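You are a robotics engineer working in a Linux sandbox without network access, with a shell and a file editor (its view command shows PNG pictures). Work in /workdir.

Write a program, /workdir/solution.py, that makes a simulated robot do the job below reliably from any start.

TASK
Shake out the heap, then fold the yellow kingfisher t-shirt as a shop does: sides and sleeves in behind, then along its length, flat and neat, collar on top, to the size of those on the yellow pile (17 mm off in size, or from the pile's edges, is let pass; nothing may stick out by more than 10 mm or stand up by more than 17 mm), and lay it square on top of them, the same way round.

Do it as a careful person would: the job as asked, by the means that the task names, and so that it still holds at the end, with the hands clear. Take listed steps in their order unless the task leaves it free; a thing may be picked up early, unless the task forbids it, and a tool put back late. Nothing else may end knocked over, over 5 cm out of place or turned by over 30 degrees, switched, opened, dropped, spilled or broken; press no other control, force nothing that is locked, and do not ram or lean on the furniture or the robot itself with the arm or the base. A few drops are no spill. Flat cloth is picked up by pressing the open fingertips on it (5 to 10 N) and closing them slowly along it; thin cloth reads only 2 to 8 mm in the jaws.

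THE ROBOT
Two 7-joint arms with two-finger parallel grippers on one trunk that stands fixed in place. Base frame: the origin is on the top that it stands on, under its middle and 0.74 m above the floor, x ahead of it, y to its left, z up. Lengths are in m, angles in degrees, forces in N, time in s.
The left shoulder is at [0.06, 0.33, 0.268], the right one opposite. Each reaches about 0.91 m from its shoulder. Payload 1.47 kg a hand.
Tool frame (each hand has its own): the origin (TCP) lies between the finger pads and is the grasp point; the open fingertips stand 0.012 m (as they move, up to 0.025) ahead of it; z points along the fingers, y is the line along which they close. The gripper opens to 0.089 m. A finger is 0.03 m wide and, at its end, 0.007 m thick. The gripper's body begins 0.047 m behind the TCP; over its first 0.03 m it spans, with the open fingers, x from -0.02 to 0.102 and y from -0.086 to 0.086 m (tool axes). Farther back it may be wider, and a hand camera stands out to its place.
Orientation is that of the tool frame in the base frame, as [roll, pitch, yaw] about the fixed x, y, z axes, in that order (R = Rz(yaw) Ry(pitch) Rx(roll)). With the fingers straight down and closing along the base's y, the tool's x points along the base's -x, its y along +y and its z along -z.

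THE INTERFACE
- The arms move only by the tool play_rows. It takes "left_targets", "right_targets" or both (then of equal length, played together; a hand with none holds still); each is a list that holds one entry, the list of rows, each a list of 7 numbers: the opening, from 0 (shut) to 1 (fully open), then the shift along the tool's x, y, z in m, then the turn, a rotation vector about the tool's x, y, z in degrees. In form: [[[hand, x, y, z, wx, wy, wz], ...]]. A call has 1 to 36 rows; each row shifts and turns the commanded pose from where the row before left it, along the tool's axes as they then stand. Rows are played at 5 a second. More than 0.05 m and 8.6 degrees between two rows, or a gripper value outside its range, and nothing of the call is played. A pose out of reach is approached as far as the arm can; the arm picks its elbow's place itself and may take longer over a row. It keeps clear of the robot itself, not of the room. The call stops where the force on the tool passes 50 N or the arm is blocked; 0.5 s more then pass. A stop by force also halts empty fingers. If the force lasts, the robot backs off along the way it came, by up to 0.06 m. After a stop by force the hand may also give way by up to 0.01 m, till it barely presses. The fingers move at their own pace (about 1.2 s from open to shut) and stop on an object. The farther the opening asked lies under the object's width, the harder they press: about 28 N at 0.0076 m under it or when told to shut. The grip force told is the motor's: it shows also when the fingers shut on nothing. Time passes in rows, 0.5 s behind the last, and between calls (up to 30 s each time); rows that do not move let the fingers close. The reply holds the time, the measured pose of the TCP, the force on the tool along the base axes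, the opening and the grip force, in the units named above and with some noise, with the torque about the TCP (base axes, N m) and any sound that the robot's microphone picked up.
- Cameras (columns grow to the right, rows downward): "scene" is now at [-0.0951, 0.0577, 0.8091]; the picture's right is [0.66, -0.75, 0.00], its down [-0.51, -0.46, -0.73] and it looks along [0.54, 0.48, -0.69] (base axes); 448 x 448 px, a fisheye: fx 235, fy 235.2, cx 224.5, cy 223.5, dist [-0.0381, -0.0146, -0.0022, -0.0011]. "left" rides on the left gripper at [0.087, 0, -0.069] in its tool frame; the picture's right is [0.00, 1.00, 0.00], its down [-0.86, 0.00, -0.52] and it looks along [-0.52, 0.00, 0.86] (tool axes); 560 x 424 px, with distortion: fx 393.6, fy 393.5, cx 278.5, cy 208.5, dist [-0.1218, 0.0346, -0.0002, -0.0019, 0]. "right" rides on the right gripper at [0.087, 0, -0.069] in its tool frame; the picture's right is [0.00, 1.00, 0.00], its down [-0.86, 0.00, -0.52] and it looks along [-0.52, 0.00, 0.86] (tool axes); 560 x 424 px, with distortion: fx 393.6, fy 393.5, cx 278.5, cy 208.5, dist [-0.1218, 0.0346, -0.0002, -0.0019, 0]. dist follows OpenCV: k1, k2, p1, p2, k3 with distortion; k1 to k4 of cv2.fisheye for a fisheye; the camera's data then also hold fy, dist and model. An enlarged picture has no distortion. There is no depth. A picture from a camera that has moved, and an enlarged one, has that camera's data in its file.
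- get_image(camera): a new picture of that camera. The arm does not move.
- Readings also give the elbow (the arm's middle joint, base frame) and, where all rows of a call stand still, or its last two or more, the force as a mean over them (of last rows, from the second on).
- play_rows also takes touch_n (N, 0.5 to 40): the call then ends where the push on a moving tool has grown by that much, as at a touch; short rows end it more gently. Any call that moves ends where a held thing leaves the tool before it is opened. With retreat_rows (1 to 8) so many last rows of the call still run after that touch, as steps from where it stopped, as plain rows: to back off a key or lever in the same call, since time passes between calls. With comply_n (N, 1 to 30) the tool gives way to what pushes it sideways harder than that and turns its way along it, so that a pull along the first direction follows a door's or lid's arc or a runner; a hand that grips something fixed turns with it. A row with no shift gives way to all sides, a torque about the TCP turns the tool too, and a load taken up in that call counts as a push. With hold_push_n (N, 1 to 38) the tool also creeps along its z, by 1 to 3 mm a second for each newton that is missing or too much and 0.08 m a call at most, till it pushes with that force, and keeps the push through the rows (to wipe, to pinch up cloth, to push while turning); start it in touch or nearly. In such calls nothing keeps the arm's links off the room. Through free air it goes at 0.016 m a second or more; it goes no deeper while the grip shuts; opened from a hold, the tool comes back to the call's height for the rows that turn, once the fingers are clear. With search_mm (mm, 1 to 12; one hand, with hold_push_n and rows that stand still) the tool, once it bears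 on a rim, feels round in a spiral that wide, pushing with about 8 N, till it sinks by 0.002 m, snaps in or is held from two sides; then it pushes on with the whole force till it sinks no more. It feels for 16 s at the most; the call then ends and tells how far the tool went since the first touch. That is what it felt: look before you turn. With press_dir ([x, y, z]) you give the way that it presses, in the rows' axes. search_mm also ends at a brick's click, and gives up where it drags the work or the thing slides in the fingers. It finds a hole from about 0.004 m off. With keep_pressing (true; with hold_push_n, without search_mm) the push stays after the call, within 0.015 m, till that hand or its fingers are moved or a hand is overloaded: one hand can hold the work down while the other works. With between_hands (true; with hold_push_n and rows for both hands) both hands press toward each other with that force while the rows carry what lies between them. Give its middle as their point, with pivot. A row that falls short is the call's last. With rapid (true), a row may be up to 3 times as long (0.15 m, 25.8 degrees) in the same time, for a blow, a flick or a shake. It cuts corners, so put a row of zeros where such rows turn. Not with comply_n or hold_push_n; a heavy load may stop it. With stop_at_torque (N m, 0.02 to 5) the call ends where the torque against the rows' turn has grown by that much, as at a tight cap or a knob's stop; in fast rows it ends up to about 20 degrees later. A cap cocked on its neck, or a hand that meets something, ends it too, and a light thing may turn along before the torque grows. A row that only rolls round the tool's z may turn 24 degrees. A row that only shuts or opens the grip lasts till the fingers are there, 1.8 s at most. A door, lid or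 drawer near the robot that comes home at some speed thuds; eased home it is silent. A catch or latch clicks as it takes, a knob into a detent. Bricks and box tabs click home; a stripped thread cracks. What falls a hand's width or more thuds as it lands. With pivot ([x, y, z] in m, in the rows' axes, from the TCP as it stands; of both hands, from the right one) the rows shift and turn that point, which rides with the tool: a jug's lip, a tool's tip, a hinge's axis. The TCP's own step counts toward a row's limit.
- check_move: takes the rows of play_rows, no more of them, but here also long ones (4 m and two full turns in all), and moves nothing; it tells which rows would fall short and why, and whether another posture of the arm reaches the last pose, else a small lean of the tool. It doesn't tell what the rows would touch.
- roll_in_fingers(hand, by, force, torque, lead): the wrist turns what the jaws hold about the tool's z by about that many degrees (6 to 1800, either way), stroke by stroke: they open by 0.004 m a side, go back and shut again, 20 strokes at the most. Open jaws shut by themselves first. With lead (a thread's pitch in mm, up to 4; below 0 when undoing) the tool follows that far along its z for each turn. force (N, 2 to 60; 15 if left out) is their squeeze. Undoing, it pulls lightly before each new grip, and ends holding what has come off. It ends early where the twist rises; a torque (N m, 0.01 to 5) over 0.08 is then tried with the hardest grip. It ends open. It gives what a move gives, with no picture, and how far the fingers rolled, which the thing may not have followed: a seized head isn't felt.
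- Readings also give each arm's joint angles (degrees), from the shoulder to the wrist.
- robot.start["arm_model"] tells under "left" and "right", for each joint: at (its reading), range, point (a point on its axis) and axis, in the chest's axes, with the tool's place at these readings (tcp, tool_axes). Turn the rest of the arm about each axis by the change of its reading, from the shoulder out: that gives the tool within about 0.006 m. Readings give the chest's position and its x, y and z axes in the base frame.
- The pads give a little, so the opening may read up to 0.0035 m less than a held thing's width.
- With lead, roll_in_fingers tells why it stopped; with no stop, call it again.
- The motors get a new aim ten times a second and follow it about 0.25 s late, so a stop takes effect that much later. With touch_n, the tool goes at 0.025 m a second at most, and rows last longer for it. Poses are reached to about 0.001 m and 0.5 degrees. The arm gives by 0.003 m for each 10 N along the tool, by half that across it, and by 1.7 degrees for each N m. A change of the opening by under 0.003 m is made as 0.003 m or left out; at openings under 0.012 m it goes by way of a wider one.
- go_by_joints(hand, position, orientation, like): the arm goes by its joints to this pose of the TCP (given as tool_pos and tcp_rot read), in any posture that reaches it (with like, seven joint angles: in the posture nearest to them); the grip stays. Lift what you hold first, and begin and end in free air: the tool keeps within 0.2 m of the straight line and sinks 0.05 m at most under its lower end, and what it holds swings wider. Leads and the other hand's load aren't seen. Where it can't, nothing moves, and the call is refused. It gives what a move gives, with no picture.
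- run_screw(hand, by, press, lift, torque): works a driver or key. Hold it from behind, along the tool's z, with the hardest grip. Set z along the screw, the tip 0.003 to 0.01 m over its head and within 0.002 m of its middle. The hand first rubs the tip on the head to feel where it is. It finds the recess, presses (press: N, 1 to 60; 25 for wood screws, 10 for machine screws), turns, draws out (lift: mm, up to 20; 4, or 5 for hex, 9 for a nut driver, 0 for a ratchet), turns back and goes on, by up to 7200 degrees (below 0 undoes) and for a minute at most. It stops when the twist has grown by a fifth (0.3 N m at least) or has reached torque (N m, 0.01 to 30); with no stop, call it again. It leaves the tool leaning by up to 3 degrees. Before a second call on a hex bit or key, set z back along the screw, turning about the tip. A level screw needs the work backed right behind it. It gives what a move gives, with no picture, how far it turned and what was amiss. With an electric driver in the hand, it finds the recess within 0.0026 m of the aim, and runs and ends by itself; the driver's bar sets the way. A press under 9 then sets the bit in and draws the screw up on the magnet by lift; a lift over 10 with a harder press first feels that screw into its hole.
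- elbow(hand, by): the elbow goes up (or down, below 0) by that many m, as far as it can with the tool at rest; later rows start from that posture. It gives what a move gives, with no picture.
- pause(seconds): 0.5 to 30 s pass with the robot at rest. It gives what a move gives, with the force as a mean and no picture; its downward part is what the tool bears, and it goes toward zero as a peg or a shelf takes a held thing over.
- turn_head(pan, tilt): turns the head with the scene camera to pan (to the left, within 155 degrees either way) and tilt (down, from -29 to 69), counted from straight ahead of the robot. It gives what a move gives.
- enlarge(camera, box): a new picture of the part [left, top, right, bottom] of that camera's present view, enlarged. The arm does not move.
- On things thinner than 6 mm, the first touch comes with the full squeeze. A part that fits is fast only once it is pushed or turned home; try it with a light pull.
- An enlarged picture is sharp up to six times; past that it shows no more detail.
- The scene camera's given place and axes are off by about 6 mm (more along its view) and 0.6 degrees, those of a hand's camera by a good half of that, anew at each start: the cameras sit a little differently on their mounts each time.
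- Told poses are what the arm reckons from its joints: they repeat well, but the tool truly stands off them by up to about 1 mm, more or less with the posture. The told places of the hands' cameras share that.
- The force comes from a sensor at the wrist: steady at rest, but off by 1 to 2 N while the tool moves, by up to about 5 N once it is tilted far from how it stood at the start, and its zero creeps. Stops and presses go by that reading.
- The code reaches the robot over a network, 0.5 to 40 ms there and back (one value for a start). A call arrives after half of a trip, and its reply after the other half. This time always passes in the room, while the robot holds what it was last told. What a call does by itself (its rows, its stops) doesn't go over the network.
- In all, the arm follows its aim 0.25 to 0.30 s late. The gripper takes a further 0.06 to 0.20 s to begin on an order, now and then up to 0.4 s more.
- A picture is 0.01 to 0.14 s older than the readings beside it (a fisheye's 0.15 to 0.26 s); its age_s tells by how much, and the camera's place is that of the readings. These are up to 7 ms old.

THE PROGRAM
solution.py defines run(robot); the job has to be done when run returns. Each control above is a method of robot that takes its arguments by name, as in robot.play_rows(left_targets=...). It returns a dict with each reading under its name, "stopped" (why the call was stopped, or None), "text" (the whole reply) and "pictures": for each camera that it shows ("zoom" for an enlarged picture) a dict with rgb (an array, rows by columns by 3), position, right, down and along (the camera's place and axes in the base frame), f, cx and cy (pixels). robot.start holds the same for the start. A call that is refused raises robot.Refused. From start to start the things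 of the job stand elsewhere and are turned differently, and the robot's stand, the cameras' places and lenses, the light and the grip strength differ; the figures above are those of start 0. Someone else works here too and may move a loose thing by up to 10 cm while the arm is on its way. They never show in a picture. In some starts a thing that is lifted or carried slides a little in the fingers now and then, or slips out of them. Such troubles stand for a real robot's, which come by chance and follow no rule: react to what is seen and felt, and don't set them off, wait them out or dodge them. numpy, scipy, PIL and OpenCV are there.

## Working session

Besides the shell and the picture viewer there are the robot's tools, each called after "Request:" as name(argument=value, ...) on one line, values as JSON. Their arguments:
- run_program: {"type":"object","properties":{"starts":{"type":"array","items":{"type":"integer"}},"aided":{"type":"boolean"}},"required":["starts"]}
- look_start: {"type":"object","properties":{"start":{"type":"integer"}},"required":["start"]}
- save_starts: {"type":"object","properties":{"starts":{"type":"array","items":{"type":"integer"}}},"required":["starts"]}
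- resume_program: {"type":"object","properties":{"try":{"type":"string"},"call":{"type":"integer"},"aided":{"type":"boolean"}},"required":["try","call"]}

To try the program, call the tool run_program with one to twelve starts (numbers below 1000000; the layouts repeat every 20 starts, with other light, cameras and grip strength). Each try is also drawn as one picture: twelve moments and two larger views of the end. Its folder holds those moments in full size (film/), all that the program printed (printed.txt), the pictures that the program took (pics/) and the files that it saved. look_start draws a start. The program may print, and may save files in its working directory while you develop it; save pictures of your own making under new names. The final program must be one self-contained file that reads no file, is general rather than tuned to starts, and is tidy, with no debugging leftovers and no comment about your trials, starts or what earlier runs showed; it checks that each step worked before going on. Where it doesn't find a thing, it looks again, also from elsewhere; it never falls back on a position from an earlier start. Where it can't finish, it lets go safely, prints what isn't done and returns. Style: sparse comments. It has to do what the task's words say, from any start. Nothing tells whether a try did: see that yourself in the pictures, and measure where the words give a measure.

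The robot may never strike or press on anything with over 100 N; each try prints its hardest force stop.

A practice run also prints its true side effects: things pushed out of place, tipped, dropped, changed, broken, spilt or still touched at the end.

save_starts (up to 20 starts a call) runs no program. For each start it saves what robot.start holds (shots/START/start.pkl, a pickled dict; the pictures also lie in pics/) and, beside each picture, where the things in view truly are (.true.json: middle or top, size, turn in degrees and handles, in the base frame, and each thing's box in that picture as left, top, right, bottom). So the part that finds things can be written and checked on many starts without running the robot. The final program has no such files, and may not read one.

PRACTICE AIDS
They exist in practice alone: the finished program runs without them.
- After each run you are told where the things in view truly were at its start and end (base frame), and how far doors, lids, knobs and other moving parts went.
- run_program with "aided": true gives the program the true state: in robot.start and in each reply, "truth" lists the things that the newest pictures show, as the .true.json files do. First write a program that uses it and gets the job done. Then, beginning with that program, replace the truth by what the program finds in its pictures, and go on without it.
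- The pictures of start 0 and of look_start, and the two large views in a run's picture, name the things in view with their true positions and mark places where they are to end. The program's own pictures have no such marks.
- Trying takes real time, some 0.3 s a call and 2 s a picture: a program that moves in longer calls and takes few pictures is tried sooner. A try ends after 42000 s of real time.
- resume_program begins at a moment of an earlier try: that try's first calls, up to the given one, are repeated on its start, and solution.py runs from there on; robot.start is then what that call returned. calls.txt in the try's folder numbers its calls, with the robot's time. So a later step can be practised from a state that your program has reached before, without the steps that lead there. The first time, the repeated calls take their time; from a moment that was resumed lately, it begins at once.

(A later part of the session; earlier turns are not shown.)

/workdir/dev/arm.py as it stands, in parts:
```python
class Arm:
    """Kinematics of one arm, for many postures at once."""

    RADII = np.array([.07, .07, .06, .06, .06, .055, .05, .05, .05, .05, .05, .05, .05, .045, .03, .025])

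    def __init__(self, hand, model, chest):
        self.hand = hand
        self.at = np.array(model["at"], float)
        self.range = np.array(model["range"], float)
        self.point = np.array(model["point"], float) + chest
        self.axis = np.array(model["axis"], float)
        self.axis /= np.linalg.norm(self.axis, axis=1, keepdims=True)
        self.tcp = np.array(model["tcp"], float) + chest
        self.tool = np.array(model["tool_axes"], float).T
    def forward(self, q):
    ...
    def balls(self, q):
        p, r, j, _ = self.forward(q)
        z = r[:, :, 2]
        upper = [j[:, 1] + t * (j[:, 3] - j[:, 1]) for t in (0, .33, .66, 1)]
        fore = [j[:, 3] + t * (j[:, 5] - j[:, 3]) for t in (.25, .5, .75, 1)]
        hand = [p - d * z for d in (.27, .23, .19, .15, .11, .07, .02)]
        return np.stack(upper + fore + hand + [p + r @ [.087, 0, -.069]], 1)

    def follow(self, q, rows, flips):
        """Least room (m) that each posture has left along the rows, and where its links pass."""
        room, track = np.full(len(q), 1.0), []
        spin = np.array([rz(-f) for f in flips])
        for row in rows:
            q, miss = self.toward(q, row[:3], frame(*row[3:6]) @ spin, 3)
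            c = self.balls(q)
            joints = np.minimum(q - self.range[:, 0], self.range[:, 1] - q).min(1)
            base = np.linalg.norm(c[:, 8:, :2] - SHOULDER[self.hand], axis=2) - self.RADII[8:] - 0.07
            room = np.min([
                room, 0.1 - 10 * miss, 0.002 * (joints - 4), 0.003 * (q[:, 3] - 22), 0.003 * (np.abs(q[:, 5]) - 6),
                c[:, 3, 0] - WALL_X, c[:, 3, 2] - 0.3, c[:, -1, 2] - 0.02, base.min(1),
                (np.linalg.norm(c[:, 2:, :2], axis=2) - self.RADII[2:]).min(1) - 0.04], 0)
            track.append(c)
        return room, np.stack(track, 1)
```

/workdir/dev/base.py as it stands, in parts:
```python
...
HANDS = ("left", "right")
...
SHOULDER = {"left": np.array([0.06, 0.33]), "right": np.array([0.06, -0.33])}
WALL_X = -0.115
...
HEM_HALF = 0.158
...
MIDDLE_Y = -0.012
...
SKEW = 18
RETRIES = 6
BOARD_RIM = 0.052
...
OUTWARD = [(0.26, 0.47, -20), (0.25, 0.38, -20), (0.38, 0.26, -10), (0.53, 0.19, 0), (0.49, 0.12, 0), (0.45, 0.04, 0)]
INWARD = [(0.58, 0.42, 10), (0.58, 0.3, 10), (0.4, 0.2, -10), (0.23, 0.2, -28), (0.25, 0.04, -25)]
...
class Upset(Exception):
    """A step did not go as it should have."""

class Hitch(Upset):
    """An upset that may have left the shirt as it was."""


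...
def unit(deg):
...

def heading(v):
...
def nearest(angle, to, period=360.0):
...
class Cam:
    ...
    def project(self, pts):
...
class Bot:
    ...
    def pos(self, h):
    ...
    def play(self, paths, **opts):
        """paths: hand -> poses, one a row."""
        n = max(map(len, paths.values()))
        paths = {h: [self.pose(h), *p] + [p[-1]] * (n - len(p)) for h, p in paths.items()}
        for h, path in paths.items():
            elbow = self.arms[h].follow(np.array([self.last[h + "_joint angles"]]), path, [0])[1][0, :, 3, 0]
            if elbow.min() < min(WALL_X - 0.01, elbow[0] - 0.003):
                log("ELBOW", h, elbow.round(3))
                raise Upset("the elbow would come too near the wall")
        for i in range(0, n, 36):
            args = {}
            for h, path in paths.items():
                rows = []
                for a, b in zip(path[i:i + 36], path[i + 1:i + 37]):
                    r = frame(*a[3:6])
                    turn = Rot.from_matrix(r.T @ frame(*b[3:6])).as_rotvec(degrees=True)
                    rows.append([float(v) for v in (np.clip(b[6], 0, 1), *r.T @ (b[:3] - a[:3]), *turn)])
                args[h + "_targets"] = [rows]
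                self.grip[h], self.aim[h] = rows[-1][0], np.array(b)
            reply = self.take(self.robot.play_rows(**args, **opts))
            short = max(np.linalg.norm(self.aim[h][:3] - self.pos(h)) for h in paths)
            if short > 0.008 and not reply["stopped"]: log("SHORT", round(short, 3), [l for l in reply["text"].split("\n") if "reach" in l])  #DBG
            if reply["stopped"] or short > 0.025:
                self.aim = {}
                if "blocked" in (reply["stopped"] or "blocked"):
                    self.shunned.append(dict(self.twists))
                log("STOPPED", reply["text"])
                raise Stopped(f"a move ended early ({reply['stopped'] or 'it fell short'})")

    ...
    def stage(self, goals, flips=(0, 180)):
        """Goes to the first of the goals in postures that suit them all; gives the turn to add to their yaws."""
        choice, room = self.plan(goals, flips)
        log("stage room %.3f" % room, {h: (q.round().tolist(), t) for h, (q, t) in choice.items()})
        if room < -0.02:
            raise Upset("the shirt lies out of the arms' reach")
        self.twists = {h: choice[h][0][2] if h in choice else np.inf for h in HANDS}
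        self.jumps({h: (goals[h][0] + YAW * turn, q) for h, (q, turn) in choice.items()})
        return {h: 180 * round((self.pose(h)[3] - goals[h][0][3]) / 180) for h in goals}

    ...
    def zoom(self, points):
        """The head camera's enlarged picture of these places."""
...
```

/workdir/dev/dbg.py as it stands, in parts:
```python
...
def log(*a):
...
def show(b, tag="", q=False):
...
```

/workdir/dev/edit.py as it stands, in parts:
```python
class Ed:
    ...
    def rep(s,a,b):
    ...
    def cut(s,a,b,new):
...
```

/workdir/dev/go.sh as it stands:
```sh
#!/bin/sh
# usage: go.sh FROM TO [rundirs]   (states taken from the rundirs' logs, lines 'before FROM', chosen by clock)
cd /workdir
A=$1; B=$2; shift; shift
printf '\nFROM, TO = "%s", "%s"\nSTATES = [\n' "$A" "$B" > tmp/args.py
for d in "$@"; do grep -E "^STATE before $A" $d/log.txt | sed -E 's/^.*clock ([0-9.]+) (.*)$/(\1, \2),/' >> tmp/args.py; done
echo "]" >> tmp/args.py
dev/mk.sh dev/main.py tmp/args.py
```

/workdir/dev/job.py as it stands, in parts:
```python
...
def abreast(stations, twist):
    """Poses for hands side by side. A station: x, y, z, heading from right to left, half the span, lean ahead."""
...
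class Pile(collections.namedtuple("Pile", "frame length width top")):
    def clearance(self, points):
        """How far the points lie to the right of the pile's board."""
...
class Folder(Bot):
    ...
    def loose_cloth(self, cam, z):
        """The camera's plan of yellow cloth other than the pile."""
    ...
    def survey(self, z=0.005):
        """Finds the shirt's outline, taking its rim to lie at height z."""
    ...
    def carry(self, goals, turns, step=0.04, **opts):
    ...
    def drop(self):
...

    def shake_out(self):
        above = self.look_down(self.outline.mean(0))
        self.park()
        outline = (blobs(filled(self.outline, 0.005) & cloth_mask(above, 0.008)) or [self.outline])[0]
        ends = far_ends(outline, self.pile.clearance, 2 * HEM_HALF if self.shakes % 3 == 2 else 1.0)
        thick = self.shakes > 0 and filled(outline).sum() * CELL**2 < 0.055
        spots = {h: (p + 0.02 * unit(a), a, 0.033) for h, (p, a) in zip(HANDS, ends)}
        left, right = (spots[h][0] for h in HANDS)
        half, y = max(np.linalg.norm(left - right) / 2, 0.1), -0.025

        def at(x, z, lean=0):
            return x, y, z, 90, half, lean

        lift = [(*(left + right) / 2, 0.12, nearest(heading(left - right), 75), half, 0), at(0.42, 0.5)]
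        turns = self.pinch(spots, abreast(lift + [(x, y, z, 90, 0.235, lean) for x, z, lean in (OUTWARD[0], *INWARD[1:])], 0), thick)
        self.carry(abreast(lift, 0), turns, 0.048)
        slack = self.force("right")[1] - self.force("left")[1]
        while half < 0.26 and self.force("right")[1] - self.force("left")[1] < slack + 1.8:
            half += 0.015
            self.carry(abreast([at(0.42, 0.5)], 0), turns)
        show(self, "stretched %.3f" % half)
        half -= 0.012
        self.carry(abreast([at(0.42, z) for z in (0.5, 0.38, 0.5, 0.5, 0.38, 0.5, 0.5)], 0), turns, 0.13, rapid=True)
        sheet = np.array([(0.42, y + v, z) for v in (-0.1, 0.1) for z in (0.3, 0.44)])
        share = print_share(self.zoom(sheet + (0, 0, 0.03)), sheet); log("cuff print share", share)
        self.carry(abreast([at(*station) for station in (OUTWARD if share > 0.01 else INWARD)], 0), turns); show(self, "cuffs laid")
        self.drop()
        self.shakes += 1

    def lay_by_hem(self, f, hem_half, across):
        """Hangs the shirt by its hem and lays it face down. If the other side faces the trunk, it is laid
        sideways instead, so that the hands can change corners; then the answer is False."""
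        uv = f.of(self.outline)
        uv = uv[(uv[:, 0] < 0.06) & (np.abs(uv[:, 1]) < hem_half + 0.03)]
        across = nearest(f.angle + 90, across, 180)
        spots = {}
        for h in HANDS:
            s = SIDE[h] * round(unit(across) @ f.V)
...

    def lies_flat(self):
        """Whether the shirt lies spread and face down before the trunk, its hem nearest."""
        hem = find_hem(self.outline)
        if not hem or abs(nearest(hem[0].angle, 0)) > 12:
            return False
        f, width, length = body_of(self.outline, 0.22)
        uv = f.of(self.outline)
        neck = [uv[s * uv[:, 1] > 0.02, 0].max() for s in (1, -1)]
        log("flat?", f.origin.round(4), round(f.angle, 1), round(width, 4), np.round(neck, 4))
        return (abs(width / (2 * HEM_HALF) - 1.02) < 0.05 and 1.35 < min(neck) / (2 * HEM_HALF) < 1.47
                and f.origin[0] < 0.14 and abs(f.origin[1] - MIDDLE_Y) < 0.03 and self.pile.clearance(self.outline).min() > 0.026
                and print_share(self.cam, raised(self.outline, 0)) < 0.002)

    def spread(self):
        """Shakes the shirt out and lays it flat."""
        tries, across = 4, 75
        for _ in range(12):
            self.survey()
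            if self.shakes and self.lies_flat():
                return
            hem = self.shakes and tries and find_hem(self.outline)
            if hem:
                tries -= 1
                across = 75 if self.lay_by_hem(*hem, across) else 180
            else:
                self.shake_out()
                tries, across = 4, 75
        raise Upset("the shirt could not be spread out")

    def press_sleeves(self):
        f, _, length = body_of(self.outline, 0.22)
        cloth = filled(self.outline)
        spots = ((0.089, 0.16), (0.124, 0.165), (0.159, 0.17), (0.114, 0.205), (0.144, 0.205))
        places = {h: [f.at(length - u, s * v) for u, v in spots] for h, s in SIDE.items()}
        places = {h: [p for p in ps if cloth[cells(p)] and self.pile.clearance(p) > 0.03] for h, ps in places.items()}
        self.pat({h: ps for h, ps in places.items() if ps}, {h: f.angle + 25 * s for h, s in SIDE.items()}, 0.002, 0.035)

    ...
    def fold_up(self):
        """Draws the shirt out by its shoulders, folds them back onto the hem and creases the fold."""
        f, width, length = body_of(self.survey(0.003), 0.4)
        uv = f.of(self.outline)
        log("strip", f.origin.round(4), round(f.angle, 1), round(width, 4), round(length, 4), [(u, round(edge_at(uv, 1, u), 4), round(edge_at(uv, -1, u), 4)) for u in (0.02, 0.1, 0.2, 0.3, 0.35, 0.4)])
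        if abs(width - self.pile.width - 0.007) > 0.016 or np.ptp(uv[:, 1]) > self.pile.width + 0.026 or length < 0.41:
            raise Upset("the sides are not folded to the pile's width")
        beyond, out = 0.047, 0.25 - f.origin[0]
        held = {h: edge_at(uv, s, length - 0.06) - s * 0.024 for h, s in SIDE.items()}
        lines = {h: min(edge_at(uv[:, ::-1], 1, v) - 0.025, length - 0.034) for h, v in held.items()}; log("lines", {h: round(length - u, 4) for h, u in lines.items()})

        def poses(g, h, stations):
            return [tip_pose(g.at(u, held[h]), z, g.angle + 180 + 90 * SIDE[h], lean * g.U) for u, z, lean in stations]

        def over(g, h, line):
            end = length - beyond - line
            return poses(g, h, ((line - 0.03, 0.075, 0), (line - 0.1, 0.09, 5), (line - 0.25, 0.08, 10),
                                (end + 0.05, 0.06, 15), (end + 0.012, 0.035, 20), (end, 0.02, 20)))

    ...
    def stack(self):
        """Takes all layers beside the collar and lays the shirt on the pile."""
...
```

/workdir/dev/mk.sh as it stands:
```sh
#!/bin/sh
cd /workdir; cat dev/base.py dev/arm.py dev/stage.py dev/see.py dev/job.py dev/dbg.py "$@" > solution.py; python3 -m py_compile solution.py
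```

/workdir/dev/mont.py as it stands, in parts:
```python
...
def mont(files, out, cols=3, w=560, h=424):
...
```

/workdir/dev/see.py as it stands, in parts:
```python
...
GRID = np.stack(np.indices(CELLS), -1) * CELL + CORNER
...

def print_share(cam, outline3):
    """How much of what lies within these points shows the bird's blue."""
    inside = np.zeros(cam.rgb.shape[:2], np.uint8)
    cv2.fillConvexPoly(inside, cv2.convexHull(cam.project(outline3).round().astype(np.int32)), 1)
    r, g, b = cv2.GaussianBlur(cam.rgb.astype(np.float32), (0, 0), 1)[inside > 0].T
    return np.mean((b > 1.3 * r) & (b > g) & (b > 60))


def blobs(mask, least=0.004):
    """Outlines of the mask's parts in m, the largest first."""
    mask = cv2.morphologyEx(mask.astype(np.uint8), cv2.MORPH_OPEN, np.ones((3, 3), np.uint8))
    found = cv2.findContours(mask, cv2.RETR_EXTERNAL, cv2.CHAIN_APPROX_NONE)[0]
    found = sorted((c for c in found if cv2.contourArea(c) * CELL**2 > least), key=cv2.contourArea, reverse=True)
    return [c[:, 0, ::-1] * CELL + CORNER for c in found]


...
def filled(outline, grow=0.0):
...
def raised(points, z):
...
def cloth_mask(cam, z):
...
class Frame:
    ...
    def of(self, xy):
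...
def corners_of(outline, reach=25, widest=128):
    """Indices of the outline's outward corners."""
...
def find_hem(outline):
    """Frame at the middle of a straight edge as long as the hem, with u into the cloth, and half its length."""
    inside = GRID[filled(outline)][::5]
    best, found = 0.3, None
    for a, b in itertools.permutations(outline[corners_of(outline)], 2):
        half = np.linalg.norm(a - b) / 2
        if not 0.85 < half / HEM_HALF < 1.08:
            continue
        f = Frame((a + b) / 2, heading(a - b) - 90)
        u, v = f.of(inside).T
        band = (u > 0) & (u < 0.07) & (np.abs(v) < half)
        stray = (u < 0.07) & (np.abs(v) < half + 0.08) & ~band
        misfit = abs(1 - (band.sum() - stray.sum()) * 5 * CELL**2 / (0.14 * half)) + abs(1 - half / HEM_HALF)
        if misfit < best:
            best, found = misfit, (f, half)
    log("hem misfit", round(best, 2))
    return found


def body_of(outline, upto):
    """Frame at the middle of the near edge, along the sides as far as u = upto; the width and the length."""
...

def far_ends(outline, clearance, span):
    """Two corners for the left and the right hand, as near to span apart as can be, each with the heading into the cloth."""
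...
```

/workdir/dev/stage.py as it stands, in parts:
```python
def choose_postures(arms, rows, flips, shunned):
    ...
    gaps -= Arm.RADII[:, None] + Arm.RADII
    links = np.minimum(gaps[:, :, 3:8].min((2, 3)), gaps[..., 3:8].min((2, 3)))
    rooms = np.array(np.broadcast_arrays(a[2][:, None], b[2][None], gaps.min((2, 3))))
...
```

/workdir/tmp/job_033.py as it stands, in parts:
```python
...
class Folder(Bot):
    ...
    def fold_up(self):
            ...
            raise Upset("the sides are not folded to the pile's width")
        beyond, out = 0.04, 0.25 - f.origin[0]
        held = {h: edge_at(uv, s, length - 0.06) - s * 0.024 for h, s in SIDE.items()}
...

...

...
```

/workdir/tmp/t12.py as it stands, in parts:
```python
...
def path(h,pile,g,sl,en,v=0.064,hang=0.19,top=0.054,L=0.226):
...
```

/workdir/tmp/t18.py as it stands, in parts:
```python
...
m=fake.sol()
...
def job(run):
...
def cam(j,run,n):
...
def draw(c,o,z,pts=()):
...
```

View /workdir/tmp/m.jpg

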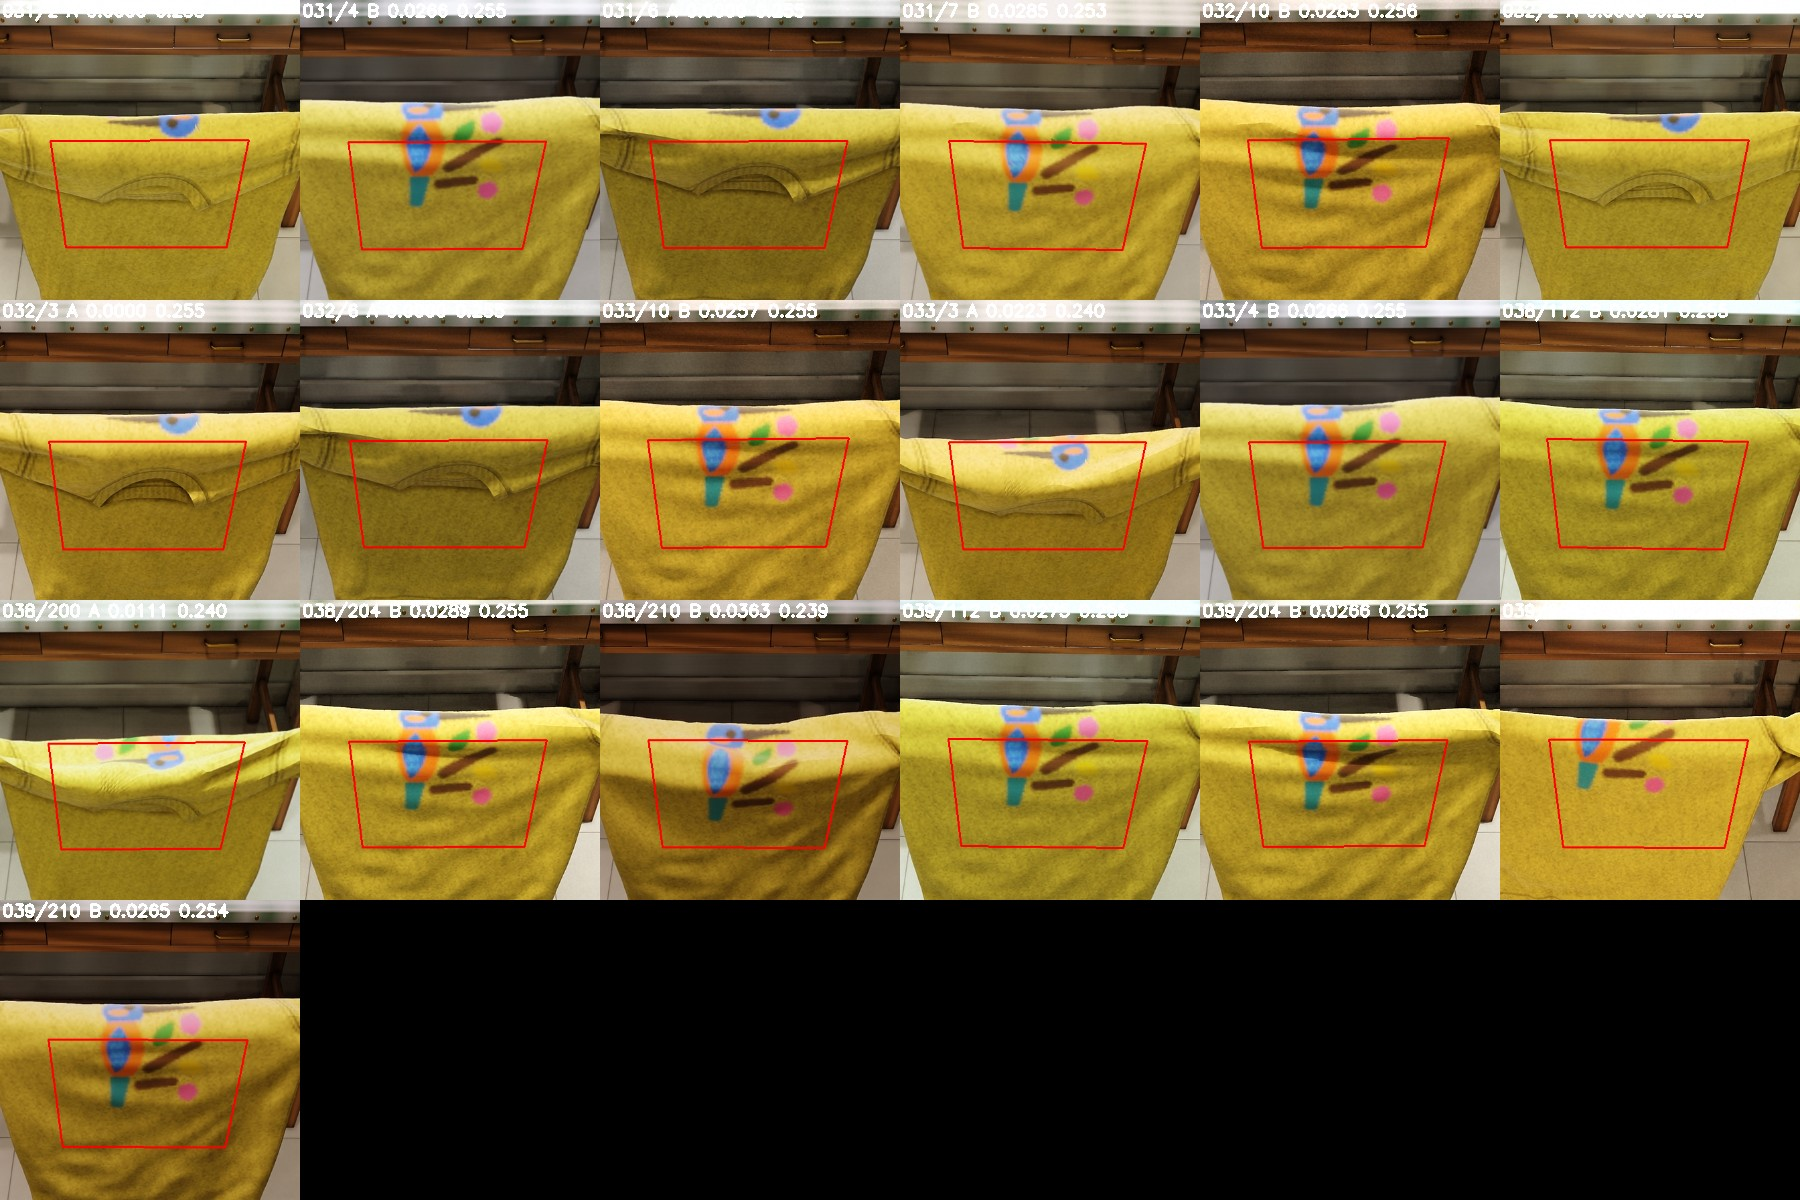

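View /workdir/runs/039_start210/film.png

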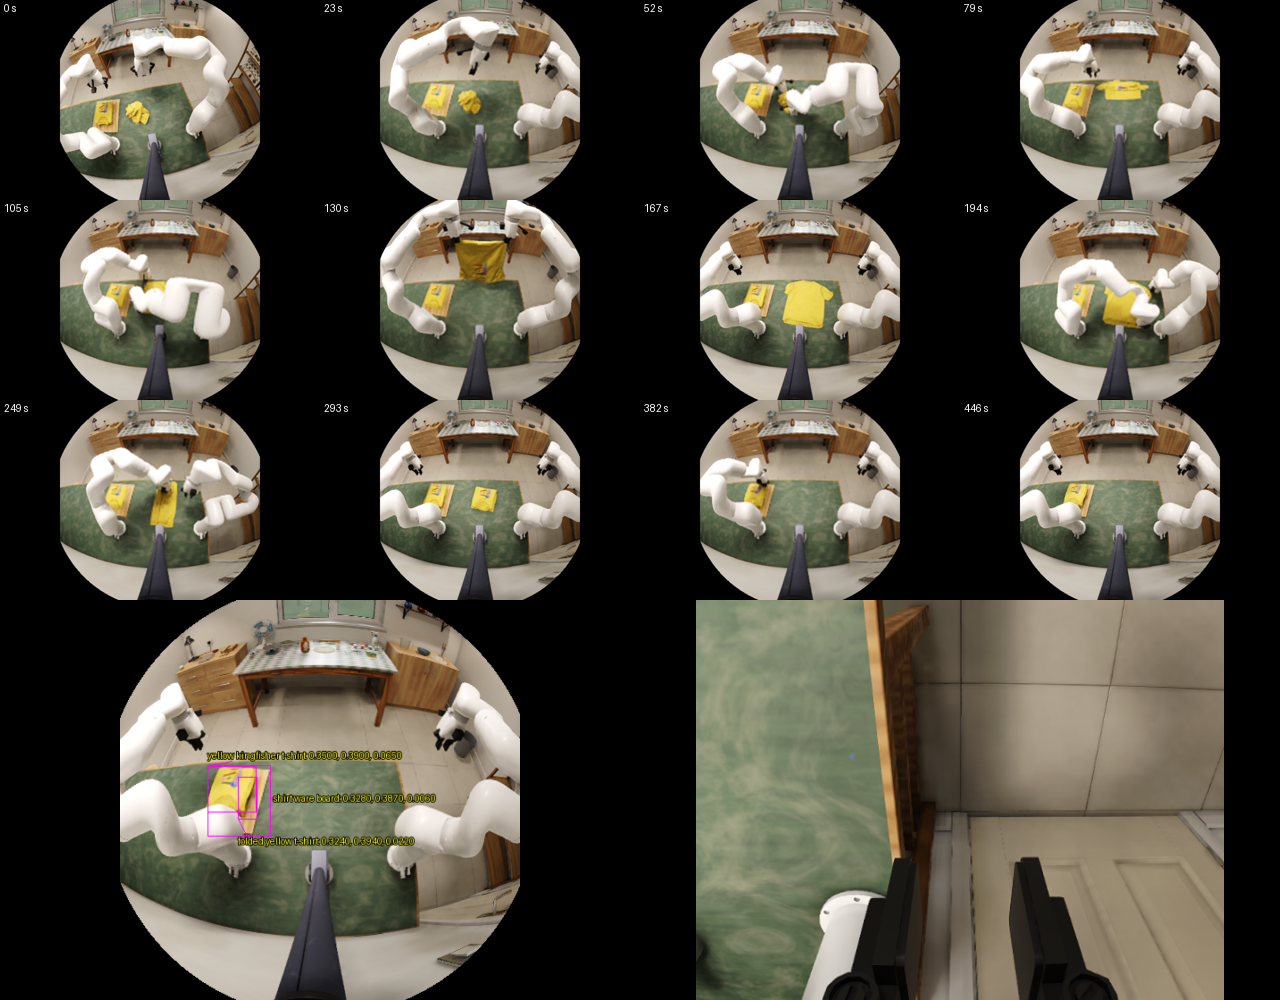

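```bash
cd /workdir && python3 - <<'E'
import sys; sys.path.insert(0,'dev')
from edit import Ed
with Ed('base.py') as e:
    e.rep('''class Hitch(Upset):''','''class Unreachable(Upset):
    """No posture of the arms suits a move."""


class Hitch(Upset):''')
    e.rep('''raise Upset("the shirt lies out of the arms' reach")''','''raise Unreachable("the shirt lies out of the arms' reach")''')
    e.rep("[1][0, :, 3, 0]","[1][0, :, Arm.ELBOW, 0]")
    e.rep("RETRIES = 6","RETRIES = 8")
with Ed('arm.py') as e:
    e.rep("    RADII = np.array([.07, .07, .06,","    # Balls that stand for the shoulder's side lobe, the upper arm, the forearm, the hand and its camera.\n    RADII = np.array([.07, .06, .07, .07, .06,")
    e.rep(".045, .03, .025])\n",".045, .03, .025])\n    ELBOW, HAND = 5, 10\n")
    e.rep("        p, r, j, _ = self.forward(q)\n        z = r[:, :, 2]\n        upper = [j[:, 1] + t * (j[:, 3] - j[:, 1]) for t in (0, .33, .66, 1)]\n",
          "        p, r, j, axes = self.forward(q)\n        z = r[:, :, 2]\n        upper = [j[:, 1] + t * (j[:, 3] - j[:, 1]) for t in (0, .33, .66, 1)]\n        lobe = [c + .04 * axes[:, 1] for c in upper[:2]]\n")
    e.rep("np.stack(upper + fore","np.stack(lobe + upper + fore")
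    e.rep("base = np.linalg.norm(c[:, 8:, :2] - SHOULDER[self.hand], axis=2) - self.RADII[8:] - 0.07",
          "base = (np.linalg.norm(c[..., :2] - SHOULDER[self.hand], axis=2) - self.RADII)[:, self.HAND:] - 0.07")
    e.rep("c[:, 3, 0] - WALL_X, c[:, 3, 2] - 0.3,","c[:, self.ELBOW, 0] - WALL_X, c[:, self.ELBOW, 2] - 0.3,")
    e.rep("(np.linalg.norm(c[:, 2:, :2], axis=2) - self.RADII[2:]).min(1) - 0.04]","(np.linalg.norm(c[..., :2], axis=2) - self.RADII).min(1) - 0.04]")
with Ed('stage.py') as e:
    e.rep("    links = np.minimum(gaps[:, :, 3:8].min((2, 3)), gaps[..., 3:8].min((2, 3)))","    fore = slice(Arm.ELBOW, Arm.HAND)\n    links = np.minimum(gaps[:, :, fore].min((2, 3)), gaps[..., fore].min((2, 3)))")
with Ed('see.py') as e:
    e.cut('def print_share(','def blobs(','''def print_share(cam, outline3, tail=False):
    """How much of what lies within these points shows the bird's blue, or just the teal of its tail."""
    inside = np.zeros(cam.rgb.shape[:2], np.uint8)
    cv2.fillConvexPoly(inside, cv2.convexHull(cam.project(outline3).round().astype(np.int32)), 1)
    r, g, b = cv2.GaussianBlur(cam.rgb.astype(np.float32), (0, 0), 1)[inside > 0].T
    if tail:
        return np.mean((r < 0.6 * g) & (b > 0.75 * g) & (b < 1.12 * g) & (g > 45))
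    return np.mean((b > 1.3 * r) & (b > g) & (b > 60))


''')
    e.rep("np.ones((3, 3), np.uint8))\n    found = cv2.findContours","np.ones((3, 3), np.uint8))\n    mask = cv2.morphologyEx(mask, cv2.MORPH_CLOSE, cv2.getStructuringElement(cv2.MORPH_ELLIPSE, (9, 9)))\n    found = cv2.findContours")
    e.rep("    for a, b in itertools.permutations(outline[corners_of(outline)], 2):","    for a, b in itertools.permutations(outline[np.union1d(corners_of(outline), corners_of(outline, 45))], 2):")
    e.cut('def far_ends(',None,'''def far_ends(outline, clearance, kept):
    """Two corners for the left and the right hand, each with the heading into the cloth: those farthest apart,
    or else the corner at the place `kept` and the one that hung lowest, which lies farthest ahead or behind."""
    points = outline[::3]
    worth = np.zeros(len(points))
    worth[corners_of(outline, 15, 135) // 3] = 0.03
    worth[corners_of(outline, 25, 115) // 3] = 0.07
    worth = ndimage.maximum_filter1d(worth, 7, mode="wrap") - (points[:, 0] > 0.535) - (points[:, 0] < 0.12)
    worth -= clearance(points) < 0.025
    left, right = (worth - (np.linalg.norm(points - SHOULDER[h], axis=1) < 0.25) for h in HANDS)
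    apart = points[:, None] - points
    score = np.linalg.norm(apart, axis=2)
    if kept is not None:
        pair = np.abs(points[:, :1] - kept[0]) - np.linalg.norm(points - kept, axis=1)
        score = np.maximum(pair, pair.T) - (score < 0.17)
    score += left[:, None] + right - (apart @ unit(80) < 0)
    inside = GRID[filled(outline)]
    ends = points[list(np.unravel_index(np.argmax(score), score.shape))]
    return [(p, heading(inside[np.linalg.norm(inside - p, axis=1) < 0.035].mean(0) - p)) for p in ends]
''')
with Ed('job.py') as e:
    e.rep("    def shake_out(self):\n",'    def shake_out(self, kept):\n        """Lifts the shirt by two ends, shakes it and lays it print up; gives where the end to take again lies."""\n')
    e.rep("self.pile.clearance, 2 * HEM_HALF if self.shakes % 3 == 2 else 1.0)","self.pile.clearance, kept)")
    e.cut("        share = print_share(self.zoom(sheet + (0, 0, 0.03)), sheet)","    def lay_by_hem",'''        share = print_share(self.zoom(sheet + (0, 0, 0.03)), sheet, tail=True); log("cuff print share", share)
        lay = OUTWARD if share > 0.002 else [(min(x + 0.07 * (self.shakes > 0), 0.58), z, lean) for x, z, lean in INWARD]
        self.carry(abreast([at(*station) for station in lay], 0), turns); show(self, "cuffs laid")
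        newer = "right" if kept is None else max(HANDS, key=lambda h: np.linalg.norm(spots[h][0] - kept))
        kept = self.pos(newer)[:2]
        self.drop()
        self.shakes += 1
        return kept if self.shakes > 1 else None

''')
    e.cut("    def lies_flat(self):","    def press_sleeves",'''    def lies_flat(self):
        """Whether the shirt lies spread and face down before the trunk, its hem nearest."""
        try:
            f, width, _ = body_of(self.outline, 0.22)
        except Upset:
            return False
        u, v = f.of(self.outline).T
        rim = np.minimum(np.abs(u), np.abs(np.abs(v) - width / 2))[u < 0.21]
        neck = min(u[s * v > 0.02].max(initial=0) for s in (1, -1))
        log("flat?", f.origin.round(4), round(f.angle, 1), round(width, 4), round(neck, 4), rim.max().round(4))
        return (rim.max() < 0.022 and abs(width / (2 * HEM_HALF) - 1.02) < 0.05 and 1.35 < neck / (2 * HEM_HALF) < 1.47
                and abs(f.angle) < 13 and f.origin[0] < 0.14 and abs(f.origin[1] - MIDDLE_Y) < 0.03
                and self.pile.clearance(self.outline).min() > 0.026 and print_share(self.cam, raised(self.outline, 0)) < 0.002)

    def spread(self):
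        """Shakes the shirt out and lays it flat."""
        tries, across, kept = 4, 75, None
        for _ in range(16):
            self.survey()
            if self.shakes and self.lies_flat():
                return
            hem = self.shakes and tries and find_hem(self.outline)
            if hem:
                with contextlib.suppress(Unreachable):
                    tries, across, kept = tries - 1, 75 if self.lay_by_hem(*hem, across) else 180, None
                    continue
            tries, across, kept = 4, 75, self.shake_out(kept)
        raise Upset("the shirt could not be spread out")

''')
    e.rep("beyond, out = 0.047,","beyond, out = 0.04,")
    e.rep('''(line - 0.25, 0.08, 10),
                                (end + 0.05, 0.06, 15), (end + 0.012, 0.035, 20), (end, 0.02, 20)))''','''(line - 0.25, 0.095, 10),
                                (end + 0.035, 0.1, 15), (end + 0.012, 0.06, 18), (end + 0.003, 0.035, 20), (end, 0.02, 20)))''')
E
dev/go.sh spread views
cat > tmp/t33.py <<'E'
import sys,re; sys.path.insert(0,'/workdir/tmp')
from t18 import *
import importlib.util
m.log=lambda *a:0
ims=[]
for d in sorted(glob.glob('runs/03[1-9]_start*')):
    run=d[5:]
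    L=open(d+'/log.txt').read()
    s=re.search(r'cuff print share (\S+)',L)
    if not s or run[:3] in('036','037'): continue
    fs=sorted(glob.glob(d+'/pics/*.png')); num=lambda f:int(f.split('/')[-1][:3])
    k=[i for i,f in enumerate(fs) if f.endswith('zoom.png') and num(f)>40][0]
    j=job(run); c=cam(j,run,num(fs[k]))
    sheet=np.array([(0.42,-0.025+v,z) for v in (-0.1,0.1) for z in (0.3,0.44)]); n=int(run.split('start')[1])%20
    k=[i for i in range(len(fs)-2) if fs[i].endswith('scene.png') and fs[i+1].endswith('zoom.png') and num(fs[i])>20][0]
    o=m.blobs(j.loose_cloth(cam(j,run,num(fs[k+1])),0.005))[0]; a=cam(j,run,num(fs[k+2]))
    o=(m.blobs(m.filled(o,0.005)&m.cloth_mask(a,0.008)) or [o])[0]
    ends=m.far_ends(o,j.pile.clearance,None)
    pr=re.search(r'## pressed.*\n +l (\[.*?\]).*\n +r (\[.*?\])',L)
    print(run,'A' if n in (0,2,3,6,8,11,14,16,19) else 'B','%.4f'%m.print_share(c,sheet,True),[(p.round(3).tolist(),round(h)) for p,h in ends],pr.group(1),pr.group(2))
E
python3 tmp/t33.py
```

```text
031_start2 A 0.0000 [([0.398, 0.144], -179), ([0.182, 0.023], 30)] [0.3966, 0.1445, 0.0267] [0.1846, 0.0244, 0.0262]
031_start4 B 0.0189 [([0.399, 0.157], -151), ([0.182, 0.036], 2)] [0.3975, 0.155, 0.0262] [0.1848, 0.0374, 0.0262]
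031_start6 A 0.0000 [([0.399, 0.141], -180), ([0.182, 0.022], 30)] [0.3962, 0.1414, 0.0273] [0.1837, 0.0237, 0.026]
031_start7 B 0.0170 [([0.397, 0.156], -151), ([0.183, 0.037], 2)] [0.3949, 0.1554, 0.0268] [0.1857, 0.0377, 0.0267]
032_start10 B 0.0170 [([0.397, 0.159], -149), ([0.179, 0.038], 3)] [0.3966, 0.1559, 0.0262] [0.1816, 0.0382, 0.0265]
032_start2 A 0.0000 [([0.398, 0.144], -179), ([0.182, 0.023], 30)] [0.3972, 0.1425, 0.0268] [0.1839, 0.0245, 0.0262]
032_start3 A 0.0000 [([0.398, 0.143], -179), ([0.181, 0.024], 29)] [0.3966, 0.1426, 0.0265] [0.183, 0.0253, 0.0258]
032_start6 A 0.0000 [([0.399, 0.142], -178), ([0.182, 0.022], 30)] [0.3963, 0.1432, 0.0276] [0.1843, 0.024, 0.0263]
033_start10 B 0.0180 [([0.397, 0.16], -148), ([0.18, 0.036], 7)] [0.3946, 0.1583, 0.026] [0.183, 0.0369, 0.0264]
033_start3 A 0.0000 [([0.398, 0.144], -178), ([0.181, 0.025], 28)] [0.3962, 0.1427, 0.0262] [0.1837, 0.0262, 0.0258]
033_start4 B 0.0181 [([0.398, 0.157], -150), ([0.182, 0.035], 3)] [0.3965, 0.1564, 0.0264] [0.1849, 0.0351, 0.0268]
038_start112 B 0.0178 [([0.399, 0.157], -151), ([0.182, 0.035], 5)] [0.3971, 0.156, 0.026] [0.1844, 0.0364, 0.0264]
038_start200 A 0.0000 [([0.398, 0.145], -176), ([0.182, 0.025], 28)] [0.3956, 0.1443, 0.0266] [0.1841, 0.0267, 0.0262]
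038_start204 B 0.0158 [([0.396, 0.158], -147), ([0.181, 0.035], 4)] [0.3955, 0.1565, 0.0261] [0.1835, 0.0354, 0.0267]
038_start210 B 0.0115 [([0.396, 0.158], -147), ([0.182, 0.036], 2)] [0.3944, 0.1565, 0.0264] [0.1851, 0.0363, 0.0265]
039_start112 B 0.0174 [([0.397, 0.16], -146), ([0.181, 0.036], 4)] [0.3955, 0.1568, 0.0262] [0.1835, 0.0368, 0.0261]
039_start204 B 0.0169 [([0.397, 0.158], -148), ([0.181, 0.035], 3)] [0.3955, 0.1562, 0.0263] [0.1842, 0.0358, 0.0265]
039_start205 B 0.0149 [([0.391, 0.159], -145), ([0.182, 0.034], 6)] [0.3543, 0.1847, 0.028] [0.1838, 0.0358, 0.0263]
039_start210 B 0.0181 [([0.398, 0.156], -151), ([0.183, 0.035], 4)] [0.3955, 0.156, 0.0262] [0.1861, 0.0358, 0.0266]
```

```bash
cd /workdir && cat > tmp/t34.py <<'E'
import sys,re,time; sys.path.insert(0,'/workdir/tmp')
from t18 import *
m.log=lambda *a:0
ims=[]
for d in sorted(glob.glob('runs/03[1289]_start*')):
    run=d[5:]
    fs=sorted(glob.glob(d+'/pics/*.png')); num=lambda f:int(f.split('/')[-1][:3])
    j=job(run); ks=[i+1 for i in range(len(fs)-2) if fs[i].endswith('scene.png') and fs[i+1].endswith('zoom.png') and num(fs[i])>40]
    for k in ks[:(14 if run=='039_start204' else 8 if run=='039_start112' else 3)]:
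        c=cam(j,run,num(fs[k])); b=m.blobs(j.loose_cloth(c,0.005))
        if not b: continue
        j.outline=o=b[0]; j.cam=c
        flat=j.lies_flat(); t=time.time(); hem=None if flat else m.find_hem(o); t=time.time()-t
        pts=[hem[0].at(0,s*hem[1]) for s in (1,-1)] if hem else []
        im=draw(c,o,0.005,[])
        for p in pts: i,kk=((p-m.CORNER)/m.CELL).round().astype(int); cv2.circle(im,(int(799-kk),int(619-i)),12,(0,0,255),-1)
        cv2.putText(im,'%s %d %s'%(run.replace('_start','/'),num(fs[k]),'FLAT' if flat else ''),(5,40),0,1.4,(255,0,0) if flat else (0,0,255),3); ims.append(im)
        if flat and run[:3]!='039': break
print(len(ims))
mont.mont(ims,'tmp/m.jpg',10,195,188)
E
python3 tmp/t34.py
```

```text
57
```

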